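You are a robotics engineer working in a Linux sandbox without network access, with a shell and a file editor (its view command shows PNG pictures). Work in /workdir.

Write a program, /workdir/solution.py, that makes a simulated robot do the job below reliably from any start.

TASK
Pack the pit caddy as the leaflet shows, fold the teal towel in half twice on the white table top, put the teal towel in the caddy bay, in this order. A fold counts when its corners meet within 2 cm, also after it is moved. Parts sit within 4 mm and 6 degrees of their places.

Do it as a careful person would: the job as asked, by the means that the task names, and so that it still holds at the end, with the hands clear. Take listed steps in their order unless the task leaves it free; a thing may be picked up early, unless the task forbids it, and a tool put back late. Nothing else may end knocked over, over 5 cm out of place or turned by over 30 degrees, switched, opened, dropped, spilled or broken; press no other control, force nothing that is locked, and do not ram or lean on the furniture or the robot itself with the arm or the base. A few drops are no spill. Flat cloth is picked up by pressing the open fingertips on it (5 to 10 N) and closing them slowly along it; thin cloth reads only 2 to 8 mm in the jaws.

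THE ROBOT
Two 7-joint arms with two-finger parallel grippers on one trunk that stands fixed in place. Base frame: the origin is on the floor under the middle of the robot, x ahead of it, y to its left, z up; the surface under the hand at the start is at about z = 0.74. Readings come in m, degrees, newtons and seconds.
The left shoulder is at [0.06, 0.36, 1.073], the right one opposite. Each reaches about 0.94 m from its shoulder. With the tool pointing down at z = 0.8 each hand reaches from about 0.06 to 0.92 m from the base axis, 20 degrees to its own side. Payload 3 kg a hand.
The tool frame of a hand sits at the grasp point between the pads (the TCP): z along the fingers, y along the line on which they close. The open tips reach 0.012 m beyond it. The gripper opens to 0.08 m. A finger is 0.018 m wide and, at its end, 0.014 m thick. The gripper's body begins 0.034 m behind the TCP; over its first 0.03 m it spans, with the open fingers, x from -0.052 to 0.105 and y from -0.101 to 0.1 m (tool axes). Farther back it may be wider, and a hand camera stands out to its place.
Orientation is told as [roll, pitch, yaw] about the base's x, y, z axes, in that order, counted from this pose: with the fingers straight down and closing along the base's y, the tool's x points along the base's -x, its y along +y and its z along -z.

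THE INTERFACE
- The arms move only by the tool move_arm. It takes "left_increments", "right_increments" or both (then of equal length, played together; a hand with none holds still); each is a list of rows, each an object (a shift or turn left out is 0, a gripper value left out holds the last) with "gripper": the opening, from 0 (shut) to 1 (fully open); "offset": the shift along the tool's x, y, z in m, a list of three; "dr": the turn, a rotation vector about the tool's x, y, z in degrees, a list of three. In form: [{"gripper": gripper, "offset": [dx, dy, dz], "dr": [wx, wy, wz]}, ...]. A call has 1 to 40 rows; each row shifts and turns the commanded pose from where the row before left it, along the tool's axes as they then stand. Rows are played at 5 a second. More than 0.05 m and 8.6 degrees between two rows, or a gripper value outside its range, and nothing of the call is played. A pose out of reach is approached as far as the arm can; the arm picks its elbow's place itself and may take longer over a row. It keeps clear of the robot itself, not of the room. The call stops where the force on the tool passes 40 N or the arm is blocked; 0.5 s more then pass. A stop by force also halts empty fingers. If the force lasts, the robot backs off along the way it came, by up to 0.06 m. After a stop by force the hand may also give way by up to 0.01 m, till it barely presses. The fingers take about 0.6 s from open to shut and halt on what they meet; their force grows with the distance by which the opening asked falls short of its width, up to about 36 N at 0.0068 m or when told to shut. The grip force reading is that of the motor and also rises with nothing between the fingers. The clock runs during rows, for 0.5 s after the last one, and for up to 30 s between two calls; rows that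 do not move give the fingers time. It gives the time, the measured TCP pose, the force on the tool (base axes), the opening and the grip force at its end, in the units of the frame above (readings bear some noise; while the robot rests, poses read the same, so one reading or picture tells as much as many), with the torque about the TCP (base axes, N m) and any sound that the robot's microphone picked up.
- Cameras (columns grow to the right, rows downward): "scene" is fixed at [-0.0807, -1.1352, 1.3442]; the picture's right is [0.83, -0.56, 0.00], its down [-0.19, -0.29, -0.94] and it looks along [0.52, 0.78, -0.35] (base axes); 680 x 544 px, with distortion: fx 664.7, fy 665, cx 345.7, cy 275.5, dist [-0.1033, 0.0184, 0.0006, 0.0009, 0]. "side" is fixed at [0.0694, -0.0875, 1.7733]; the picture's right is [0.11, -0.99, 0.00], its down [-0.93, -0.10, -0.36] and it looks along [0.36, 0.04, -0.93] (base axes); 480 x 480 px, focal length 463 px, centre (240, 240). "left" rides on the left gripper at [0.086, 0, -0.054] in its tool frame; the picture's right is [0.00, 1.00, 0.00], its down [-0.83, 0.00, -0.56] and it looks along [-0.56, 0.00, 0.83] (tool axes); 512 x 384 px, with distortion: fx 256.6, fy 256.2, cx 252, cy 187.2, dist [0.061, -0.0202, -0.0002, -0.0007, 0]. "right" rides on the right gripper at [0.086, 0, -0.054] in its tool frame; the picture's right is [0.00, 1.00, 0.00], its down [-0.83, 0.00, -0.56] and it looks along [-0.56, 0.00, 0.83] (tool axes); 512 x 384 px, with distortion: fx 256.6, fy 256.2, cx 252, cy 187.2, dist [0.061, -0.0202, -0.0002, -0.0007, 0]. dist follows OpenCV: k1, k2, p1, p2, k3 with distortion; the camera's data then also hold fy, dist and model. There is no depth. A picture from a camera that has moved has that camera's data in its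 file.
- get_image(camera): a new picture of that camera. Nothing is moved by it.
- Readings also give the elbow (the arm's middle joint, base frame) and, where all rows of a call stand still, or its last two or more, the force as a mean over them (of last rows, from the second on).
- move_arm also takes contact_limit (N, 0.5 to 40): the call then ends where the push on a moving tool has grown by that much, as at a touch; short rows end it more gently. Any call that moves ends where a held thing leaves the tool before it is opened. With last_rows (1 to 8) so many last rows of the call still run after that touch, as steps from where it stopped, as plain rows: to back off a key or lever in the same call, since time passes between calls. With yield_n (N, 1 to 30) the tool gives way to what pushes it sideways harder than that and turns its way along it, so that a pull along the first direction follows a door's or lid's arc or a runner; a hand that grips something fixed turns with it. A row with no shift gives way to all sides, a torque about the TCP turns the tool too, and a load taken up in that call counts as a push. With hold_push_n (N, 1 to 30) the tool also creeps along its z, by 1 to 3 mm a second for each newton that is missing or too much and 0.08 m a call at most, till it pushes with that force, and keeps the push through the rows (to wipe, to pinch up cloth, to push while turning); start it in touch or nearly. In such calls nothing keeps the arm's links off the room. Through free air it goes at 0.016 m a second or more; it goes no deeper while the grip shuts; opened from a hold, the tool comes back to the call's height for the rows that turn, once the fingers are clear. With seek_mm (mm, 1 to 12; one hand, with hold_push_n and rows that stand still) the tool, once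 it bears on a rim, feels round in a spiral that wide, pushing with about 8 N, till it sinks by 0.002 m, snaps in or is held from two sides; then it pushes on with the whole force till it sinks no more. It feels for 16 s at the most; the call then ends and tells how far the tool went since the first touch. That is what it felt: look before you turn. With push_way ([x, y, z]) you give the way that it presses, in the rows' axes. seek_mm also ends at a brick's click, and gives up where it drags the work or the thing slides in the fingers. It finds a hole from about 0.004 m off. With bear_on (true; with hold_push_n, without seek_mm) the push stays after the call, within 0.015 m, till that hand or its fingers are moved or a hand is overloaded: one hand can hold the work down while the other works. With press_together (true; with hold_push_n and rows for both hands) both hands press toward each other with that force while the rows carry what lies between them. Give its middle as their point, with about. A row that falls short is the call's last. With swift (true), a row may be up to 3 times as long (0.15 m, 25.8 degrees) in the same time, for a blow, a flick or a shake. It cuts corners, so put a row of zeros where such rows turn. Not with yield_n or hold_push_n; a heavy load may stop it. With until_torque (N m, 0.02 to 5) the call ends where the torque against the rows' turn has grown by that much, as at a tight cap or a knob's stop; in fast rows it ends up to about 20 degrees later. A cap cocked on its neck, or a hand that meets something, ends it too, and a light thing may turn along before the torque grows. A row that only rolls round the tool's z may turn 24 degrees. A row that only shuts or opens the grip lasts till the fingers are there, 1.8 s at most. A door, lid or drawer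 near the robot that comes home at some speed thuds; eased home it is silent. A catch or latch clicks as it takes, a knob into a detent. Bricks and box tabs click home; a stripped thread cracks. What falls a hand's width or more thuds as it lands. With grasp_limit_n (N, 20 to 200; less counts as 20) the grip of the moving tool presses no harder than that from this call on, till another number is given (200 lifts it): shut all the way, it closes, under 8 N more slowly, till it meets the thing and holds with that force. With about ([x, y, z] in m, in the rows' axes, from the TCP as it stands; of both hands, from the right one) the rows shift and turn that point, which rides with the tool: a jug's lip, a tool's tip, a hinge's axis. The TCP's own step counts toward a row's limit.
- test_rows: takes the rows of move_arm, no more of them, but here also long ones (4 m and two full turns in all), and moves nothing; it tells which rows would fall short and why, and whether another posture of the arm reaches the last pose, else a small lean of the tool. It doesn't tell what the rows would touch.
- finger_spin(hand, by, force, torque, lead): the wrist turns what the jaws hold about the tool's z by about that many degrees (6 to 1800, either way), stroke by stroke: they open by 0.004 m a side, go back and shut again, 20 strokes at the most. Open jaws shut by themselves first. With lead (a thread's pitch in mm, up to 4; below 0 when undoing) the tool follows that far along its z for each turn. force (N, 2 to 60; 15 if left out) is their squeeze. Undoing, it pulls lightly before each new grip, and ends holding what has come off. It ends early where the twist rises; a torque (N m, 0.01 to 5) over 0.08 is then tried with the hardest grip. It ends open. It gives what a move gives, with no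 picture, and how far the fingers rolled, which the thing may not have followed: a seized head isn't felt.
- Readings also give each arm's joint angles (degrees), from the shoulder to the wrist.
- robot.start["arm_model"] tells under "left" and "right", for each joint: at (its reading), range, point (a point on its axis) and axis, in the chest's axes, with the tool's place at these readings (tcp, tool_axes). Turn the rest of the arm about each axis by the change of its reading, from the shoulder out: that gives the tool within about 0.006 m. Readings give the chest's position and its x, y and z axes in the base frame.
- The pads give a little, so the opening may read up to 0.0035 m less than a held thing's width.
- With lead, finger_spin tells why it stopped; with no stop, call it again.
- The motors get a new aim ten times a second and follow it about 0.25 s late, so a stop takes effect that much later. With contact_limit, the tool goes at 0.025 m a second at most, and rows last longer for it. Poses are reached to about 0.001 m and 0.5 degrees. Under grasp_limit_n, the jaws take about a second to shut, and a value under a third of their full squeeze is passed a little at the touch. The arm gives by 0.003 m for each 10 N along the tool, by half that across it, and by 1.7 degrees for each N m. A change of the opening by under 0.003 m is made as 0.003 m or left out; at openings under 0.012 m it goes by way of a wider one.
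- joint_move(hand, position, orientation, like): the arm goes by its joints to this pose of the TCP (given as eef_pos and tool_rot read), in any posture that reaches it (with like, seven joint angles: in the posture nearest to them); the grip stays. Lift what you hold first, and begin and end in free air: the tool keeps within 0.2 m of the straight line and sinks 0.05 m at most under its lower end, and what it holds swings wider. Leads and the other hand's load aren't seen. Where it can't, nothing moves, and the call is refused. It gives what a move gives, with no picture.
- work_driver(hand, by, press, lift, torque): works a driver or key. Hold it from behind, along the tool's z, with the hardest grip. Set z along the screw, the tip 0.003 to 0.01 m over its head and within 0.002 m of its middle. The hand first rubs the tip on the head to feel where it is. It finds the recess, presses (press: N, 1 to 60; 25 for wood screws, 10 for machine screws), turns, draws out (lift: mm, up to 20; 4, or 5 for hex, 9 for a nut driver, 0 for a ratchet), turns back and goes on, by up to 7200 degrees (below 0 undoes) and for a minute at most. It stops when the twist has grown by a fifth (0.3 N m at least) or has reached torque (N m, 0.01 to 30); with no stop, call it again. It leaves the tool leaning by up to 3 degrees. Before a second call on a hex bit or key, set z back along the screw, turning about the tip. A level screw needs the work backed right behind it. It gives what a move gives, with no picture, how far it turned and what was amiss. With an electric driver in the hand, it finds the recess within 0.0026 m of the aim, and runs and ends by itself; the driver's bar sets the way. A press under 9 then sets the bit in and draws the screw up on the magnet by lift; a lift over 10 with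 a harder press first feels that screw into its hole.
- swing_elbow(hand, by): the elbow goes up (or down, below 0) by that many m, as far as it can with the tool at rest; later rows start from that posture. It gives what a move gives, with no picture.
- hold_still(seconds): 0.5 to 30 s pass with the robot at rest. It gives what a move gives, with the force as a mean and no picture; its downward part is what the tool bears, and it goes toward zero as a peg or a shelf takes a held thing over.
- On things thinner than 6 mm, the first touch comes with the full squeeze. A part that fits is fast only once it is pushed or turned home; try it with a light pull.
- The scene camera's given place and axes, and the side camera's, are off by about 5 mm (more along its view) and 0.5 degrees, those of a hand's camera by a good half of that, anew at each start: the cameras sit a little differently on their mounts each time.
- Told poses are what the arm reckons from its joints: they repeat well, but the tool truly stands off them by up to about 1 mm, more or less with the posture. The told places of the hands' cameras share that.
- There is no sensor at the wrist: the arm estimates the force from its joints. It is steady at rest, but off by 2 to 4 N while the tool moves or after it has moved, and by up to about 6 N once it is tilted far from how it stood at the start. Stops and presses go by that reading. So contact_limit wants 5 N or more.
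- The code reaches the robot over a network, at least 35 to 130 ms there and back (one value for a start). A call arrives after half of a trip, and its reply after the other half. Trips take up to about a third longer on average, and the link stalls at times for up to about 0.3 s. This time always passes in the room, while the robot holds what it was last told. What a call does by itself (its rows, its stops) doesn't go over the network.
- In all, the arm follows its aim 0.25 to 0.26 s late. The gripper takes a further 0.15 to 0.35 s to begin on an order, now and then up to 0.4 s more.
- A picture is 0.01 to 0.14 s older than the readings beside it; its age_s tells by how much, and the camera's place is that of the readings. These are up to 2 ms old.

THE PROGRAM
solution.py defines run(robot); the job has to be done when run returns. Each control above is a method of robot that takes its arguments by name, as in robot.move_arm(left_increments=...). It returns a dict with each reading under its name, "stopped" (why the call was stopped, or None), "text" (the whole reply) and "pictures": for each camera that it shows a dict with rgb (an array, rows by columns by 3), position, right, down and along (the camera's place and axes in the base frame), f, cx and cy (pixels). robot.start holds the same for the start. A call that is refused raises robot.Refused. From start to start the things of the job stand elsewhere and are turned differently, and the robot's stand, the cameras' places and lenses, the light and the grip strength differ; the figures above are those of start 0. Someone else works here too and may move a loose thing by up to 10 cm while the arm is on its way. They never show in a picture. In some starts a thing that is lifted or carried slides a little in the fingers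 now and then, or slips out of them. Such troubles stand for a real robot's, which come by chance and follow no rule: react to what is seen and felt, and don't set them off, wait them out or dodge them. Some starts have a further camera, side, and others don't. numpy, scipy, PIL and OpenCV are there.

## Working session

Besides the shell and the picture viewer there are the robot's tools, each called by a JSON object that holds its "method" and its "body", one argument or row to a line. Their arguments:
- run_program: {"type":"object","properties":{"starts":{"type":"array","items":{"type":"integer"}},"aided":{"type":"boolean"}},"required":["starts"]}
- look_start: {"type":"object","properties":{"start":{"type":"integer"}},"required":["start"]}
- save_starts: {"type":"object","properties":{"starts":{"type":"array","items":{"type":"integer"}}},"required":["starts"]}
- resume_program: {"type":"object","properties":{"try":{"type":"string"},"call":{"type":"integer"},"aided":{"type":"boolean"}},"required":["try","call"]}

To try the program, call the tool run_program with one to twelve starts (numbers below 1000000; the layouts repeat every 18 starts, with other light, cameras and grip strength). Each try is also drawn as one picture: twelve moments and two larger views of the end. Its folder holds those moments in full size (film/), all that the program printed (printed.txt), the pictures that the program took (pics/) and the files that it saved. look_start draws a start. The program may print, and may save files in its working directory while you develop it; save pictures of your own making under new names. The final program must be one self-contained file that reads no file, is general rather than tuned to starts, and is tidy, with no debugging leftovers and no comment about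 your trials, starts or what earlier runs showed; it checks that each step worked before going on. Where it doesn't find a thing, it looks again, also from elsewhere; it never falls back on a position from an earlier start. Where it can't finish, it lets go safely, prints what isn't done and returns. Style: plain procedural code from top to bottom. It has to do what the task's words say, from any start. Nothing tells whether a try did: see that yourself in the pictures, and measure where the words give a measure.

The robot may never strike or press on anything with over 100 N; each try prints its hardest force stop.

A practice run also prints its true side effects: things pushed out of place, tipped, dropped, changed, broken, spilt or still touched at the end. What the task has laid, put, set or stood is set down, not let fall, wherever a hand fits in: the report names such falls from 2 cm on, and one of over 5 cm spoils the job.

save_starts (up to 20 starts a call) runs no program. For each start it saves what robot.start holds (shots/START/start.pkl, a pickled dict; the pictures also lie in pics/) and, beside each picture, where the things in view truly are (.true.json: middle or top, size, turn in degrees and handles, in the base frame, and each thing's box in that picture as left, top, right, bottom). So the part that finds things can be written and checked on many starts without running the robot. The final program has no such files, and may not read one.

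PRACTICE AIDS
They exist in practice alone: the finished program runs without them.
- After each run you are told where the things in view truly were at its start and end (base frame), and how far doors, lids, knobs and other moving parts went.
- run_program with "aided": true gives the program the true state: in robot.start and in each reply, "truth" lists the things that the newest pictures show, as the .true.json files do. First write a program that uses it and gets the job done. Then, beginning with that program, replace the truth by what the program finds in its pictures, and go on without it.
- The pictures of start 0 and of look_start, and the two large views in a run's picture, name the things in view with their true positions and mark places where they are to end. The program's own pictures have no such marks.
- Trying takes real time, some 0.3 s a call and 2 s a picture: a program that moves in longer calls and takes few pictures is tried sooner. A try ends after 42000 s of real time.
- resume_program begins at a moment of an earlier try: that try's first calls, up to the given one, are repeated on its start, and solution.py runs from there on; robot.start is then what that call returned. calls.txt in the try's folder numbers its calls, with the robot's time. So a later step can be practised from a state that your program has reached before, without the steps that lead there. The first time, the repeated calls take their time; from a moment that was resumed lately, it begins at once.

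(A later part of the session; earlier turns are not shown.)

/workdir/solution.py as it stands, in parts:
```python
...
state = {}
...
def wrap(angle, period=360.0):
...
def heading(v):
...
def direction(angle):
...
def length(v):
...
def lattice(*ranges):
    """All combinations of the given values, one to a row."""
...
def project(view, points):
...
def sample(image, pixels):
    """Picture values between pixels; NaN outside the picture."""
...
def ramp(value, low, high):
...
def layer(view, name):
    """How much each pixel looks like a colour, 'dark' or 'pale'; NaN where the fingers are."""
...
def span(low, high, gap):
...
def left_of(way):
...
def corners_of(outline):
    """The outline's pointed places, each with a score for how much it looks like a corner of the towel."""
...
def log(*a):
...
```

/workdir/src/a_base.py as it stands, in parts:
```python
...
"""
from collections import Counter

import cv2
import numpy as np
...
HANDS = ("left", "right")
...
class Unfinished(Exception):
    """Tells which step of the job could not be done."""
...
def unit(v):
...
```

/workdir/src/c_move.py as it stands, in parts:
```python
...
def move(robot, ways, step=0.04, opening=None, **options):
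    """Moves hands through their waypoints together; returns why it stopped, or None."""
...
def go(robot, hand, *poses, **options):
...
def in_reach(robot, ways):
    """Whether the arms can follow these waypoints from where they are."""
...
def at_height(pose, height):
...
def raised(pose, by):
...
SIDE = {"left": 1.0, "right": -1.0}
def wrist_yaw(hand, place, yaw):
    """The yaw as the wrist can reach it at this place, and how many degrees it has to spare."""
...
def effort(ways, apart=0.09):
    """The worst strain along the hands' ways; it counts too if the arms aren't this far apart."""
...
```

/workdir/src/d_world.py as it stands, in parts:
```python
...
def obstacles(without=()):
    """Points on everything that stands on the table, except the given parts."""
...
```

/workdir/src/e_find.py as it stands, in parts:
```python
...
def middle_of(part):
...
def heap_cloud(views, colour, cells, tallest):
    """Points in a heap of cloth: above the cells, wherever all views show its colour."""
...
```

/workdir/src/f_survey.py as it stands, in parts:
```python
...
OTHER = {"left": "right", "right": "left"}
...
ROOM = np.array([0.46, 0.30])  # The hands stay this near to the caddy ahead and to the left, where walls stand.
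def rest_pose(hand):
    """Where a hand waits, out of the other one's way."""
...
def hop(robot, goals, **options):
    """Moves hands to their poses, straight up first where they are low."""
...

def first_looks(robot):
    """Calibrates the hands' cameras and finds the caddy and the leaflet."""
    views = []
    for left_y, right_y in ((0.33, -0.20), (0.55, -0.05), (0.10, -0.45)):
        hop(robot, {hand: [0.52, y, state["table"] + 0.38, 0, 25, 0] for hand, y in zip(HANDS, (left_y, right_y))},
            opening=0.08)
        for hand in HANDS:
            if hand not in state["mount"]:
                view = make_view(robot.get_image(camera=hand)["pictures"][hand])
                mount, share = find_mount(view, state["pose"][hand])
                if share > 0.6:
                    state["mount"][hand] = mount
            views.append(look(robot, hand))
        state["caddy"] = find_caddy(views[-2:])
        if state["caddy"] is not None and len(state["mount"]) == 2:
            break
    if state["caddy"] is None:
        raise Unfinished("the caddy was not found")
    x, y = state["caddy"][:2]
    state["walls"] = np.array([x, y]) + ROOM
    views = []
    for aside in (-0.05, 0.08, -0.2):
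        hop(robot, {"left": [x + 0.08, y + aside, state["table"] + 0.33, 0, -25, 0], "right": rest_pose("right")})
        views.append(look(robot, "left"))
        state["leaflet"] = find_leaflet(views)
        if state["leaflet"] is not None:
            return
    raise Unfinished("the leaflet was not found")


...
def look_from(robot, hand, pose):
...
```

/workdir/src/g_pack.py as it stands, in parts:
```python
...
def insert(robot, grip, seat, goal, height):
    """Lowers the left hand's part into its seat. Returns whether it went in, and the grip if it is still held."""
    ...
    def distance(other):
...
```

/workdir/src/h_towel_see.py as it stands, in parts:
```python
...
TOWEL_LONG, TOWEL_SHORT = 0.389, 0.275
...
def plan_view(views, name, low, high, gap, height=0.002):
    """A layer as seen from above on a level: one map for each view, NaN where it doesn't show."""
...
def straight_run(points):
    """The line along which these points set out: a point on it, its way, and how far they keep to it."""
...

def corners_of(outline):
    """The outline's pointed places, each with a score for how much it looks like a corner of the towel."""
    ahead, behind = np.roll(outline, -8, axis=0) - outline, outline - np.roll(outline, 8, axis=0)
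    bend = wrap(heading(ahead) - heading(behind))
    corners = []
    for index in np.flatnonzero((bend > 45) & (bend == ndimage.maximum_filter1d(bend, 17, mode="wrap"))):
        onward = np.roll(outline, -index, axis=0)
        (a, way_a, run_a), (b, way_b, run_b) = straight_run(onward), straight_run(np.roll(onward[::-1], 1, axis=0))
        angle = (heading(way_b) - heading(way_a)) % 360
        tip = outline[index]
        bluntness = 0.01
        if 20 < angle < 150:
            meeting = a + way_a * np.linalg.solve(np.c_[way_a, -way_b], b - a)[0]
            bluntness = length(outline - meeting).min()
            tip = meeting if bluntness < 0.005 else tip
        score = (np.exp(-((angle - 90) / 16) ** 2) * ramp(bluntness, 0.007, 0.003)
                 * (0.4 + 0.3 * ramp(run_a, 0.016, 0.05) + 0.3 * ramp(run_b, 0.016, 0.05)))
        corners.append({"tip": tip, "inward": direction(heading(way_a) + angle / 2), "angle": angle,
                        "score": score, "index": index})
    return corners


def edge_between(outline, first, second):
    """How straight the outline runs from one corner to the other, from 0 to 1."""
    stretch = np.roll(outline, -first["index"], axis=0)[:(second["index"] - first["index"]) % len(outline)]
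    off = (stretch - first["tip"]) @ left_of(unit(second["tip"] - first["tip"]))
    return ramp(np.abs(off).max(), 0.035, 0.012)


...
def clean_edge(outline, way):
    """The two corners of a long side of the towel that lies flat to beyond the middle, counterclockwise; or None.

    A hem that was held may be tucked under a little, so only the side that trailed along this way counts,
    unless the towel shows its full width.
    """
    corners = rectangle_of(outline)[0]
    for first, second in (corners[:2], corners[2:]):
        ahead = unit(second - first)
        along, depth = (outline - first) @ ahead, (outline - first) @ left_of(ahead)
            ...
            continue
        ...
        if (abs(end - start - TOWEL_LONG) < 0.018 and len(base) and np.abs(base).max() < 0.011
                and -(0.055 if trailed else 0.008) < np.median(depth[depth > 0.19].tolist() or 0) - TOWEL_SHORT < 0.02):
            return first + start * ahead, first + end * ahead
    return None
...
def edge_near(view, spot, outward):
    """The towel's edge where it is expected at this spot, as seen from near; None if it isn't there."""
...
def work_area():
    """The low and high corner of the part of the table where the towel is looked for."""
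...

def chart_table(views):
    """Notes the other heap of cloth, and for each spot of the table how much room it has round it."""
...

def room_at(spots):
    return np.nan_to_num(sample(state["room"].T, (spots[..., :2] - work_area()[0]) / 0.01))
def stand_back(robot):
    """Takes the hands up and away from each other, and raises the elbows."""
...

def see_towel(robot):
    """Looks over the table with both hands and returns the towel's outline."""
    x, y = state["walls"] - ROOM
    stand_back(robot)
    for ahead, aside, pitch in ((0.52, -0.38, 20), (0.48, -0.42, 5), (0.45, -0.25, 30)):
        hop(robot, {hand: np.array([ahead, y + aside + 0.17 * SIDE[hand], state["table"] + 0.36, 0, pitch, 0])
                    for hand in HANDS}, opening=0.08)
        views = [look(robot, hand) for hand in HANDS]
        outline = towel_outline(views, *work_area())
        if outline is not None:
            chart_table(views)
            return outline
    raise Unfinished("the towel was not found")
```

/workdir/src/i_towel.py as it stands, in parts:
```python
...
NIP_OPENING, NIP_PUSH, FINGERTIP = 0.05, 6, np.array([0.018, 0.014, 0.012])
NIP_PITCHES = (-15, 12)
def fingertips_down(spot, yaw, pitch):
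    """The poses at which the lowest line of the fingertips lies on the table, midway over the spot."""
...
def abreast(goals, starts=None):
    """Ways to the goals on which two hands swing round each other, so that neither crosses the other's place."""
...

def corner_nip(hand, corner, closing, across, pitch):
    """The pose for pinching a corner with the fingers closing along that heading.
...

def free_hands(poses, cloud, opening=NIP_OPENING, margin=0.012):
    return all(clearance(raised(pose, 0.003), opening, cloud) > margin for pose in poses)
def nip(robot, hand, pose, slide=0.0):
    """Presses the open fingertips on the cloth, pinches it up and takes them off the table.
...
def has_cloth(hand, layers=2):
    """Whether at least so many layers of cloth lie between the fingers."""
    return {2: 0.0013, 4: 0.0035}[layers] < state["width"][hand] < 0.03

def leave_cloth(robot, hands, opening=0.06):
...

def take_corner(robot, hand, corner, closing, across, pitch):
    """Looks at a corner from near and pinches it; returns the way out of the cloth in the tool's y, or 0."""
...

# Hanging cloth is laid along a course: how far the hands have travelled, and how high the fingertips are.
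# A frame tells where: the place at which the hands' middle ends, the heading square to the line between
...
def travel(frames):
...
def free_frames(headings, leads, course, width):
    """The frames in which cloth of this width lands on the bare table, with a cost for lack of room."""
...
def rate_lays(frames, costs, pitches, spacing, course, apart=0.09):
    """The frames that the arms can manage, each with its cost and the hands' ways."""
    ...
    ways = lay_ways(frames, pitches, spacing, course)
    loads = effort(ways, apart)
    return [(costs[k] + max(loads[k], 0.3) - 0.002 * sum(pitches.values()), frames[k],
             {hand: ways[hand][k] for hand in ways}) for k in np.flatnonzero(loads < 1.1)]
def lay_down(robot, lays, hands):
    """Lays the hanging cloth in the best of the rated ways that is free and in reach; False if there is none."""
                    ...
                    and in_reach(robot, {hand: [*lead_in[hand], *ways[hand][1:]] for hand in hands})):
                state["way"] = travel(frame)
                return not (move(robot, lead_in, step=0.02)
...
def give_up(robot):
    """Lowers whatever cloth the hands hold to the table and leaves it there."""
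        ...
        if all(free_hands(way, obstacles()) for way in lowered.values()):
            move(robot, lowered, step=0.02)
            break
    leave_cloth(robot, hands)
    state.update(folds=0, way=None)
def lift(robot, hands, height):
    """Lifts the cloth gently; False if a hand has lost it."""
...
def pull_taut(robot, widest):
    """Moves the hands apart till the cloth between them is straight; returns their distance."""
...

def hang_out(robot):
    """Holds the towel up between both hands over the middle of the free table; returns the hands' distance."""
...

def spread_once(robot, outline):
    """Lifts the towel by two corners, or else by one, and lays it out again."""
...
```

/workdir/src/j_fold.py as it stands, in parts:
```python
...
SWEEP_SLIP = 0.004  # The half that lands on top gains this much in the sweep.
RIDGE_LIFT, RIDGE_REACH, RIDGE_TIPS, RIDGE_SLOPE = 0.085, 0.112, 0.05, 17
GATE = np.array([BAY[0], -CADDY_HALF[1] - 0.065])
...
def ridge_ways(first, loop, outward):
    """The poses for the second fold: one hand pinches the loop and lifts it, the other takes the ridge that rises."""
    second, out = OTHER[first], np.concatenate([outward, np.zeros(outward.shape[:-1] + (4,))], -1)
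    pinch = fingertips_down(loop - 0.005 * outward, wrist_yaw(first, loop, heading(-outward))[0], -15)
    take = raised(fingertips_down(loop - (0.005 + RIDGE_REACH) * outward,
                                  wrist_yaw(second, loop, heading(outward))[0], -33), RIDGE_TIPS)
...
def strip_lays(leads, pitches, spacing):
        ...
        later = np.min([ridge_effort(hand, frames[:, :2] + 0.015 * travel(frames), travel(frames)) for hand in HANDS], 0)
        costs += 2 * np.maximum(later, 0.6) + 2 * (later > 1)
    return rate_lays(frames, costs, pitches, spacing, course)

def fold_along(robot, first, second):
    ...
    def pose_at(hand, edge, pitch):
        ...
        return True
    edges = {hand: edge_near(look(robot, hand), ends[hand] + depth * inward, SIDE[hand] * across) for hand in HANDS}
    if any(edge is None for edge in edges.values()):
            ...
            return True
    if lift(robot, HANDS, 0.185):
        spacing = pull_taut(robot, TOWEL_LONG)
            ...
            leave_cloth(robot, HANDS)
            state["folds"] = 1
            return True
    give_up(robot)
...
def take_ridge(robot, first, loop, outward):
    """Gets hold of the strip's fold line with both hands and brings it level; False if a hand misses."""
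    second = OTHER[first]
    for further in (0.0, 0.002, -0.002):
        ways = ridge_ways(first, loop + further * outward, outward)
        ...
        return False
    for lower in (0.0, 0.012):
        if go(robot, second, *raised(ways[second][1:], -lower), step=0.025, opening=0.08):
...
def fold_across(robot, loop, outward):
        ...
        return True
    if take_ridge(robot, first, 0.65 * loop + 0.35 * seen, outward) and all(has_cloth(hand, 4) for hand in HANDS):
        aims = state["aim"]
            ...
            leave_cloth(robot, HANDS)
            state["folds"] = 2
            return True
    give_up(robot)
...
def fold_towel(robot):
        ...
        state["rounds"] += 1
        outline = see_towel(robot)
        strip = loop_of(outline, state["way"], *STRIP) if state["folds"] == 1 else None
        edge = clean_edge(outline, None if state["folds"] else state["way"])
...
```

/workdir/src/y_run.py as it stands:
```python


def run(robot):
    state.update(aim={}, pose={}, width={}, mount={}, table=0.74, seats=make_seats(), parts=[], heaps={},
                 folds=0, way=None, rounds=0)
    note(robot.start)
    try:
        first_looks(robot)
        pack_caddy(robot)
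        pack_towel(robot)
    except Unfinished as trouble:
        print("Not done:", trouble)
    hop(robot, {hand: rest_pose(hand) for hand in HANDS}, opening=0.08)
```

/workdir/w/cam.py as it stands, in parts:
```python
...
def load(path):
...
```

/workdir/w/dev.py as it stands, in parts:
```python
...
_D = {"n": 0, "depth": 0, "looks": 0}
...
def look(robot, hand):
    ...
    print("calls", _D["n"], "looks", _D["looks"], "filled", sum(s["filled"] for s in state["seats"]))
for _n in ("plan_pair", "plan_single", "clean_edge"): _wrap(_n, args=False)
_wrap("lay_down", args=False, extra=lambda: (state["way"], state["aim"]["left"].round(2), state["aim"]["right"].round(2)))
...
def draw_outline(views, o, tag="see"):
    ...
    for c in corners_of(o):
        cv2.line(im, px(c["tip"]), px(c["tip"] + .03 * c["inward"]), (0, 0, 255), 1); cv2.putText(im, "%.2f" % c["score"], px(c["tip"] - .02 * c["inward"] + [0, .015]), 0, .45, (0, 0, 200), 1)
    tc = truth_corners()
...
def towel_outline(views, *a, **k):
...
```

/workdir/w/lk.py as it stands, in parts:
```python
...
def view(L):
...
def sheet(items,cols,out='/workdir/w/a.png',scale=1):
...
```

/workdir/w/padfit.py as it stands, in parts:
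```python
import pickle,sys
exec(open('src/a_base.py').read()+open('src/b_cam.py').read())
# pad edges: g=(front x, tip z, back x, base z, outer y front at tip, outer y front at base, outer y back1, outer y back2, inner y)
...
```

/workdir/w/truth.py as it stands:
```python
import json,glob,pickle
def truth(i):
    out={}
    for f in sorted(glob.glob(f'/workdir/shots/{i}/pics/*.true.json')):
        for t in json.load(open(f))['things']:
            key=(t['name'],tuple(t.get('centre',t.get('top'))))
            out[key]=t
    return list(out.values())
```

```bash
cd /workdir/w && python3 - <<'E'
from truth import truth
print([round([t for t in truth(i) if 'shirt' in t['name'] and 'yellow' in t['name']][0].get('top_z',0)-.74,3) for i in range(18)])
E
cat > t6.py <<'E'
from lk import *
from solution import *
D=pickle.load(open('ds2.pkl','rb')); items=[]
for k,d in enumerate(D):
    S.state.update(d['L'][1]['state']); vs=[view(L) for L in d['L']]; o=d['o']
    big=wrap(heading(np.roll(o,-20,0)-o)-heading(o-np.roll(o,20,0)))
    for c in corners_of(o):
        dist=length(d['tc'][:,:2]-c['tip']).min()
        P=c['tip']+lattice(span(-.025,.025,.002),span(-.025,.025,.002)); P=np.c_[P,np.full(len(P),.742)]
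        T=np.array([sample(layer(v,'teal'),project(v,P)) for v in vs]); mis=np.nan_to_num(np.abs(T[0]-T[1]),nan=.12).mean()
        r,a=lattice(span(.012,.065,.003),span(-25,25,5)).T
        P=c['tip']+r[:,None]*direction(heading(c['inward'])+a); P=np.c_[P,np.full(len(P),.742)]
        B=np.array([np.log(sample(cv2.GaussianBlur(layer(v,'bright'),(0,0),1),project(v,P))) for v in vs]); tex=np.nanmean(np.nanstd(B,axis=1))
        g=np.arange(-.025,.085,.001); w=direction(heading(c['inward'])-45)
        P=c['tip']+g[:,None,None]*w+g[None,:,None]*left_of(w); P=np.dstack([P,np.full(P.shape[:2],.742)])
        v=min(vs,key=lambda v:length(v['at'][:2]-c['tip'])); uv=project(v,P).astype(np.float32)
        im=np.uint8(255*np.clip(cv2.remap(v['rgb'],uv[...,0],uv[...,1],cv2.INTER_CUBIC)[:,:,::-1]*.8,0,1)**.7).copy()
        cv2.putText(im,'%.2f %.3f'%(mis,tex),(2,104),0,.45,(0,0,255) if dist>.03 else (0,255,0),1)
        q=c['score']*ramp(mis,.2,.06)*ramp(tex,.12,.05)
        items.append((q,'%.2f %.1f %d'%(q,c['score'],big[c['index']]),im,dist,big[c['index']]))
items.sort(key=lambda i:-i[0]); sheet([i[1:3] for i in items[:96]],16)
A=np.array([(i[0],i[3],i[4]) for i in items]); A=A[A[:,0]<.25]
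for lo,hi in((-90,50),(50,70),(70,90),(90,110),(110,180)):
    r=A[(A[:,2]>=lo)&(A[:,2]<hi)]; print(lo,hi,len(r),(r[:,1]<.03).mean().round(2))
E
python3 t6.py 2>&1 | grep -v Warn
```

```text
  var = nanvar(a, axis=axis, dtype=dtype, out=out, ddof=ddof,
-90 50 51 0.31
50 70 55 0.44
70 90 61 0.59
90 110 29 0.66
110 180 18 0.78Traceback (most recent call last):
  File "<stdin>", line 2, in <module>
IndexError: list index out of range
```

View /workdir/w/a.png

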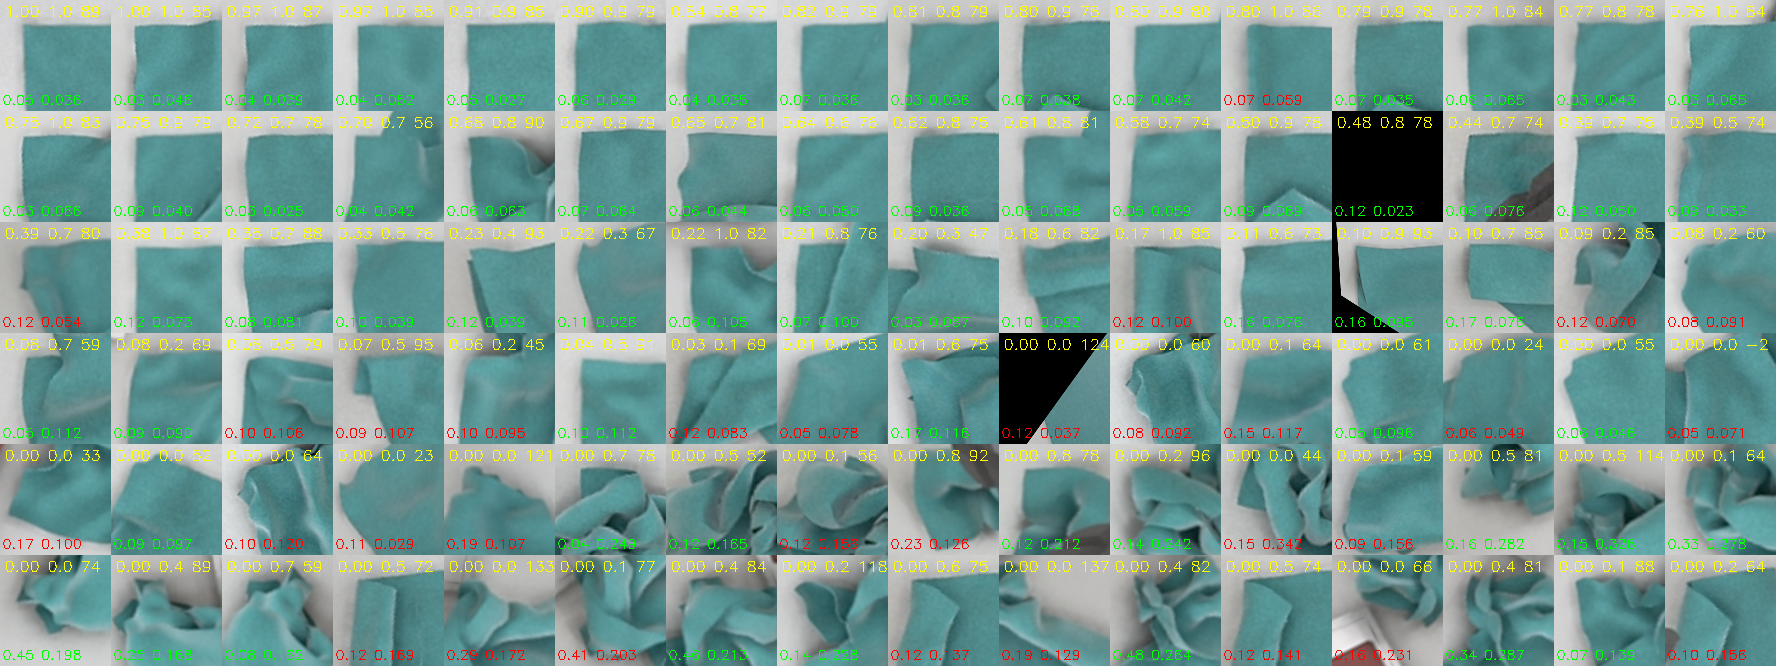

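```bash
cd /workdir/w && cat > t7.py <<'E'
from lk import *
from solution import *
D=pickle.load(open('ds2.pkl','rb')); E={}
for d in D:
    for h,o in zip('lr',d['os']):
        for c in corners_of(o):
            dist=length(d['tc'][:,:2]-c['tip']); j=dist.argmin()
            if c['score']>.7 and dist[j]<.012 and d['tc'][j,2]<.7425: E.setdefault((d['run'],h),[]).append(c['tip']-d['tc'][j,:2])
for k,v in E.items(): print(k,len(v),(np.mean(v,0)*1e3).round(1),(np.std(v,0)*1e3).round(1))
import glob,json
z=[]
for f in glob.glob('/workdir/shots/*/pics/*.true.json'):
    j=json.load(open(f)); j=j if isinstance(j,list) else j.get('things',[])
    z+=[round(t.get('top_z',0)-.74,3) for t in j if 't-shirt' in t['name']]
print(sorted(set(z)))
E
python3 t7.py; sed -n '/^def refit_caddy/,/^def find_caddy/p' ../src/e_find.py; sed -n '/^def caddy_outline/,/^def refit/p' ../src/e_find.py
```

```text
('055_start0', 'l') 2 [-4.  -1.5] [2.2 0.6]
('055_start0', 'r') 5 [ 0.6 -0.6] [2.  2.6]
('055_start14', 'l') 4 [-1.9 -0.8] [2. 1.]
('055_start14', 'r') 5 [ 0.8 -2.1] [0.6 1.4]
('055_start3', 'l') 1 [-1.7 -0.4] [0. 0.]
('055_start4', 'l') 7 [-2.7 -2.3] [2.4 1.4]
('055_start4', 'r') 7 [ 0.5 -2. ] [1.8 1.9]
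[0.125]
def refit_caddy(views, frame, reaches=(6, 4, 3, 2)):
    views = [covered(view, packed_clouds(frame)) for view in views]
    return fit_outline(views, caddy_edges, frame, [0.004, 0.004, 2.0], reaches)


def find_caddy(views):
```

```bash
cd /workdir && cp -r src w/src_bak_057 && python3 - <<'E'
import re
def sub(path, start, end, new):
    s=open(path).read(); a=s.index(start); b=s.index(end,a+1) if end else len(s)
    open(path,'w').write(s[:a]+new+s[b:])
H='src/h_towel_see.py'; I='src/i_towel.py'; J='src/j_fold.py'
sub(H,'def corners_of','def edge_between','''def flatness(views, tip, inward):
    """How evenly the cloth is shaded behind a corner, from 0 (in folds) to 1 (flat)."""
    reach, aside = lattice(span(0.012, 0.065, 0.003), span(-25, 25, 5)).T
    points = np.c_[tip + reach[:, None] * direction(heading(inward) + aside), 0 * reach + state["table"] + 0.002]
    shades = [np.log(sample(cv2.GaussianBlur(layer(view, "bright"), (0, 0), 1), project(view, points)) + 0.001)
              for view in views]
    return ramp(np.mean([shade.std() for shade in shades if np.isfinite(shade).all()] or 1), 0.12, 0.06)


def corners_of(outline, views):
    """The outline's pointed places, those first that look most like a corner of the towel."""
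    sharp, pointed = (wrap(heading(np.roll(outline, -reach, axis=0) - outline)
                           - heading(outline - np.roll(outline, reach, axis=0))) for reach in (8, 20))
    corners = []
    for index in np.flatnonzero((sharp > 25) & (sharp == ndimage.maximum_filter1d(sharp, 21, mode="wrap"))):
        onward = np.roll(outline, -index, axis=0)
        (a, way_a, run_a), (b, way_b, run_b) = straight_run(onward), straight_run(np.roll(onward[::-1], 1, axis=0))
        angle = (heading(way_b) - heading(way_a)) % 360
        tip = a + way_a * np.linalg.lstsq(np.c_[way_a, -way_b], b - a, rcond=None)[0][0]
        inward = direction(heading(way_a) + angle / 2)
        square = (np.exp(-((angle - 92) / 18) ** 2) * ramp(length(outline - tip).min(), 0.008, 0.004)
                  * (0.4 + 0.3 * ramp(run_a, 0.016, 0.05) + 0.3 * ramp(run_b, 0.016, 0.05)))
        if square < 0.25:
            tip, inward = onward[0], left_of(unit(onward[12] - onward[-12]))
        flat = flatness(views, tip, inward)
        corners.append({"tip": tip, "inward": inward, "square": square, "flat": flat > 0.4, "index": index,
                        "score": max(square * (0.5 + 0.5 * flat), 0.1 + 0.4 * ramp(pointed[index], 30, 120))})
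    return sorted(corners, key=lambda corner: -corner["score"])


''')
sub(H,'def chart_table','def room_at','''def middle_of(outline):
    return (outline.min(axis=0) + outline.max(axis=0)) / 2


def chart_table(robot):
    """Notes where the towel and the other heap of cloth lie, and how much room each spot of the table has round it."""
    (x, y), (low, high) = state["walls"] - ROOM, work_area()
    views = [look_from(robot, hand, np.array([x + ahead, y + aside, state["table"] + 0.36, 0, pitch, 0]))
             for hand, ahead, aside, pitch in (("right", 0.0, -0.88, 20), ("right", 0.1, -0.5, 5), ("left", 0.0, -0.3, 20))]
    outline = towel_outline(views, low, high)
    if outline is None:
        raise Unfinished("the towel was not found")
    state["towel"] = middle_of(outline)
    cells = lattice(np.arange(low[0], high[0], 0.01), np.arange(low[1], high[1], 0.01), [state["table"]])
    state["heaps"] = {"shirt": heap_cloud(views, "yellow", cells[cells[:, 1] < y - 0.25], 0.14)}
    bare = np.maximum(*[np.nan_to_num(plan_view(views, name, low, high, 0.01)).max(axis=0) for name in ("white", "teal")])
    bare = ndimage.binary_closing(bare > 0.4, iterations=2)
    to_things = cKDTree(obstacles()[:, :2]).query(cells[:, :2])[0].reshape(bare.shape)
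    state["room"] = np.minimum(ndimage.distance_transform_edt(bare) * 0.02, to_things)


''')
sub(H,'def see_towel',None,'''def see_towel(robot):
    """Looks at the towel from two sides; returns its outline and its likely corners."""
    for _ in range(3):
        stand_back(robot)
        x, y = np.clip(state["towel"], [0.45, -0.4], [0.6, 0.15])
        if move(robot, abreast({hand: np.array([x - 0.09 * side, y + 0.145 * side, state["table"] + 0.36, 0, -3, -90 * side])
                                for hand, side in SIDE.items()}), opening=0.08):
            park(robot)
        views = [look(robot, hand) for hand in HANDS]
        outline, expected = towel_outline(views, *work_area()), state["towel"]
        if outline is None:
            chart_table(robot)
            continue
        state["towel"] = middle_of(outline)
        if abs(state["towel"][1] - expected[1]) + np.ptp(outline[:, 1]) / 2 < 0.25:
            break
    if outline is None:
        raise Unfinished("the towel was not found")
    return outline, corners_of(outline, views)
''')
sub(I,'def corner_nip','def free_hands','''def corner_nips(hand, corner, facing):
    """Poses for pinching a corner, with the hand facing about that way.

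    On a flat corner one fingertip stands near the tip and the other one farther in. Where the cloth
    lies in folds, they close across the tip, so that they catch nothing else.
    """
    if corner["flat"]:
        closings = heading(corner["inward"]) + np.array([-44, 0, 44]) * (1 if corner["square"] > 0.25 else 0.6)
        spots = corner["tip"] + 0.017 * corner["inward"] + direction(closings) * (NIP_OPENING + FINGERTIP[1]) / 2
    else:
        closings = heading(corner["inward"]) + np.array([65, 90, 115])
        spots = np.tile(corner["tip"] + 0.026 * corner["inward"], (3, 1))
    yaws = wrist_yaw(hand, spots, facing + wrap(closings - 90 - facing, 180))[0]
    return np.vstack([fingertips_down(spots, yaws, pitch) for pitch in NIP_PITCHES])


''')
sub(I,'def take_corner','# Hanging cloth is laid','''def take_cloth(robot, poses):
    """Pinches the cloth with each hand at its pose; lets go again unless all of them get hold of it."""
    for hand, pose in poses.items():
        for _ in range(3):
            if nip(robot, hand, pose):
                break
            leave_cloth(robot, [hand], NIP_OPENING)
        else:
            leave_cloth(robot, list(poses))
            return False
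    return True


def pair_merit(outline, first, second):
    """How much it promises to lift the towel by these two corners.

    The ends of a long side are best, above all of the side that trailed when the towel was last laid.
    """
    gap = second["tip"] - first["tip"]
    aimed = max(corner["square"] * ramp(abs(abs(wrap(heading(way) - heading(corner["inward"]))) - 45), 28, 12)
                for corner, way in ((first, gap), (second, -gap)))
    joined = 0.6 * aimed + 0.4 * max(edge_between(outline, first, second), edge_between(outline, second, first))
    merit = np.interp(length(gap), [0.1, 0.4], [0.15, 0.5])
    merit += joined * np.interp(length(gap), [0.12, 0.24, 0.29, 0.33, 0.4, 0.42], [0, 0.35, 0.35, 0.8, 0.8, 0])
    if state["way"] is not None and unit(first["inward"] + second["inward"]) @ state["way"] > 0.7 and joined > 0.6:
        merit *= 1.5 if length(gap) > TOWEL_SHORT + 0.03 else 0.5
    return merit


def plan_lift(robot, outline, corners):
    """Chooses two corners to lift the towel by, or else one; returns each hand's corner and pose.

    A little chance is mixed in, so that a choice that leads nowhere isn't made over and over.
    """
    plans, cloud = [], obstacles()
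    corners = [(corner, corner["score"] * state["dice"].uniform(0.75, 1.25)) for corner in corners[:7]]
    for (left, left_score), (right, right_score) in permutations(corners, 2):
        gap = left["tip"] - right["tip"]
        if length(gap) > 0.12 and abs(heading(gap) - 90) < 62:
            facings, picks = {"left": heading(-gap), "right": heading(gap)}, dict(zip(HANDS, (left, right)))
            poses = {hand: corner_nips(hand, picks[hand], facings[hand])[order]
                     for hand, order in zip(HANDS, lattice(range(6), range(6)).T)}
            loads = effort({hand: np.stack([poses[hand], raised(poses[hand], 0.12)], 1) for hand in HANDS}, apart=0.11)
            square = sum(direction(2 * (poses[hand][:, 5] - facings[hand]))[:, 0] for hand in HANDS)
            merits = left_score * right_score * pair_merit(outline, left, right) * (0.8 + 0.1 * square)
            plans += [(merits[k], loads[k], picks, {hand: poses[hand][k] for hand in HANDS}) for k in range(len(loads))]
    for hand, (corner, score), facing in product(HANDS, corners, (-90, 90)):
        plans += [(0.07 * score, effort({hand: np.array([pose, raised(pose, 0.12)])}), {hand: corner}, {hand: pose})
                  for pose in corner_nips(hand, corner, facing)]
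    tests = Counter()
    for _, load, picks, poses in sorted(plans, key=lambda plan: -plan[0] * (1 - 0.35 * plan[1])):
        if load < 1 and tests[len(poses)] < 10 and free_hands(poses.values(), cloud):
            tests[len(poses)] += 1
            if len(poses) == 1:
                hop(robot, {OTHER[hand]: rest_pose(OTHER[hand]) for hand in poses})
            if can_approach(robot, poses):
                return picks, poses
    return {}, {}


def approach(poses, height=0.26):
    """The ways on which the hands, from high over the table, come to hover over these poses."""
    ways = abreast({hand: at_height(pose, height) for hand, pose in poses.items()})
    return {hand: np.array([*ways[hand], raised(pose, 0.12)]) for hand, pose in poses.items()}


def can_approach(robot, poses):
    ways = approach(poses)
    return effort(ways) < 1.05 and in_reach(robot, {hand: [*ways[hand], raised(poses[hand], 0.003)] for hand in poses})


''')
sub(I,'def hang_out',None,'''def hang_out(robot, hands):
    """Holds the towel up over the middle of the free table and shakes it out; returns the hands' distance."""
    half = max(length((state["aim"]["left"] - state["aim"]["right"])[:2]) - 0.01, 0.17) / 2 if len(hands) == 2 else 0.05
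    y, z = state["walls"][1] - ROOM[1] - 0.42, state["table"] + (0.4 if len(hands) == 2 else 0.48)
    poses = {hand: np.array([0.48, y + SIDE[hand] * half, z, 0, -15, -90 * SIDE[hand]]) for hand in hands}
    if not move(robot, abreast(poses), step=0.03):
        move(robot, {hand: [pose + [0.06, 0, 0.09, 0, 0, 0], pose] * 4 for hand, pose in poses.items()}, step=0.14, swift=True)
    return pull_taut(robot, 0.46) if len(hands) == 2 else 0.0


def spread_once(robot, outline, corners):
    """Lifts the towel by two corners, or else by one, shakes it and lays it out again."""
    picks, poses = plan_lift(robot, outline, corners)
    if not poses or move(robot, approach(poses), opening=NIP_OPENING) or not take_cloth(robot, poses):
        return
    hands, state["folds"] = list(poses), 0
    hem = -sum(SIDE[hand] * picks[hand]["inward"] @ direction(poses[hand][5] + 90) for hand in hands if picks[hand]["flat"])
    spacing = hang_out(robot, hands) if lift(robot, hands, 0.2) else 0.0
    hang = np.interp(spacing, [0, 0.1, 0.26, 0.33], [0.45, 0.35, TOWEL_LONG - 0.054, TOWEL_SHORT - 0.054])
    for share in (1.0, 0.85, 0.6) if all(map(has_cloth, hands)) else ():
        course = np.array([[0, hang + 0.015], [0, hang - 0.004], [0.3 * hang * share, 0.83 * hang],
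                           [(hang + 0.04) * share, 0.035]])
        headings = np.arange(-48, 49, 12) if spacing else np.arange(-180, 180, 15)
        frames, costs = free_frames(headings, [np.sign(hem)] if abs(hem) > 0.5 else [-1, 1], course, max(spacing + 0.05, 0.2))
        costs += 0.003 * np.abs(wrap(frames[:, 2] - (0 if spacing > TOWEL_SHORT else 90), 180))
        lays = [lay for pitches in lattice(*[NIP_PITCHES] * len(hands))
                for lay in rate_lays(frames, costs, dict(zip(hands, pitches)), spacing, course)]
        if lay_down(robot, lays, hands):
            state["towel"] -= state["way"] * hang / 2
            return leave_cloth(robot, hands)
    give_up(robot)
''')
s=open(I).read()
s=s.replace('''    loads = effort(ways, apart)
''','''    idle = {hand: np.broadcast_to(state["aim"][hand], (len(frames), len(course), 6)) for hand in HANDS}
    loads = effort({**idle, **ways}, apart)
''').replace('''state["way"] = travel(frame)''','''state.update(way=travel(frame), towel=frame[:2].copy())''').replace('4: 0.0035','4: 0.0032')
s=s.replace('''            move(robot, lowered, step=0.02)
''','''            move(robot, lowered, step=0.02)
            state["towel"] = np.mean([state["aim"][hand][:2] for hand in hands], axis=0)
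''')
open(I,'w').write(s)
s=open('src/a_base.py').read().replace('from collections import Counter\n','from collections import Counter\nfrom itertools import permutations, product\n'); open('src/a_base.py','w').write(s)
s=open('src/y_run.py').read().replace('rounds=0)','rounds=0, dice=np.random.default_rng(0))').replace('''hop(robot, {hand: rest_pose(hand) for hand in HANDS}, opening=0.08)''','park(robot)'); open('src/y_run.py','w').write(s)
sub('src/f_survey.py','def first_looks','    """Calibrates','''def park(robot):
    """Takes both hands to where they wait, one at a time if the arms are in each other's way."""
    if hop(robot, {hand: rest_pose(hand) for hand in HANDS}, opening=0.08):
        for hand in HANDS * 2:
            go(robot, hand, state["aim"][hand] + [0, 0.08 * SIDE[hand], 0, 0, 0, 0], rest_pose(hand), step=0.02)


def first_looks(robot):
''')
# fold 1
sub(J,'    edges = {hand: edge_near','    if lift(robot, HANDS, 0.185)','''    for hand in HANDS:
        view, outward = look(robot, hand), SIDE[hand] * across
        edge, base = edge_near(view, ends[hand] + depth * inward, outward), edge_near(view, ends[hand] - 0.03 * outward, -inward)
        if edge is None or base is None:
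            return True
        poses[hand] = pose_at(hand, edge + 0.7 * inward * ((base - ends[hand]) @ inward), pitches[hand])
    if not take_cloth(robot, poses):
        return True
''')
sub(J,'    second = OTHER[first]\n    for further','    for lower in','''    second, ways = OTHER[first], ridge_ways(first, loop, outward)
    if not nip(robot, first, ways[first][0]) or not has_cloth(first, 4) or go(robot, first, ways[first][1], step=0.01):
        return False
''')
s=open(J).read()
s=s.replace('loop - 0.005 * outward, wrist','loop + 0.004 * outward, wrist').replace('loop - (0.005 + RIDGE_REACH) * outward','loop - RIDGE_REACH * outward').replace('0.085, 0.112, 0.05, 17','0.085, 0.108, 0.05, 17').replace('0.65 * loop + 0.35 * seen','seen')
s=s.replace('''        outline = see_towel(robot)
''','''        outline, corners = see_towel(robot)
''').replace('spread_once(robot, outline)','spread_once(robot, outline, corners)')
s=s.replace('''        costs += 2 * np.maximum(later, 0.6) + 2 * (later > 1)
''','''        behind = frames[:, None, :2] + np.array([[-0.28], [-0.2], [0.12]]) * travel(frames)[:, None]
        crowded = cKDTree(obstacles()).query(np.insert(behind, 2, state["table"] + 0.1, axis=2))[0].min(axis=1) < 0.05
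        costs += 2 * np.maximum(later, 0.6) + 2 * (later > 1) + crowded
''')
s=s.replace('''            state["folds"] = 1
''','''            state.update(folds=1, towel=state["towel"] - 0.05 * state["way"])
''').replace('''            state["folds"] = 2
''','''            state.update(folds=2, towel=state["towel"] - 0.08 * state["way"])
''')
open(J,'w').write(s)
s=open(H).read().replace('-(0.055 if trailed','-(0.068 if trailed'); open(H,'w').write(s)
# dev
s=open('w/dev.py').read()
s=s.replace('"plan_pair", "plan_single", "clean_edge"','"plan_lift", "clean_edge"').replace('for c in corners_of(o):','for c in corners_of(o, views)[:7]:').replace('''"%.2f" % c["score"], px''','''"%.2f%s" % (c["score"], "f" * int(c["flat"])), px''')
s+='''
_pl2 = plan_lift
def plan_lift(robot, o, cs):
    picks, poses = _pl2(robot, o, cs)
    name = "s%02d_see.png" % _D["snaps"]; im = cv2.imread(name); hi = middle_of(o) + .26
    px = lambda p: (int((hi[1] - p[1]) / .0012), int((hi[0] - p[0]) / .0012))
    for p in poses.values():
        for s in (-1, 1): cv2.circle(im, px(p[:2] + s * .032 * direction(p[5] + 90)), 5, (255, 255, 255), 2)
    cv2.imwrite(name, im); return picks, poses
'''
open('w/dev.py','w').write(s)
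E
sed -n '/^def see_packet/,$p' src/j_fold.py | grep -n "spot"
```

```text
1:def see_packet(robot, spot):
5:        place = np.r_[max(spot[0] + ahead, 0.42), (2 * spot[1] + state["caddy"][1]) / 3, state["table"] + SAFE_HEIGHT]
19:    spots = np.array([in_caddy(spot)[:2] for spot in course[:, :2]])
25:        scoop[2] += CADDY_FLOOR * (np.abs(caddy_spots(loop)) < CADDY_HALF).all()
26:        return np.vstack([scoop, fingertips_down(spots, yaws, pitch) + course[:, 2:] * np.eye(6)[2]])
51:    spot, lined_up = state["aim"]["left"][:2] / 2 + state["aim"]["right"][:2] / 2 - 0.08 * state["way"], False
53:        outline = see_packet(robot, spot)
57:        if (np.abs(caddy_spots(outline) - BAY) < BAY_HALF + 0.002).all():
59:        spot, grip = outline.mean(axis=0), caddy_spots(packet[0] - 0.02 * packet[1])
67:            spot, lined_up = state["aim"]["left"][:2] - 0.08 * state["way"], True
```

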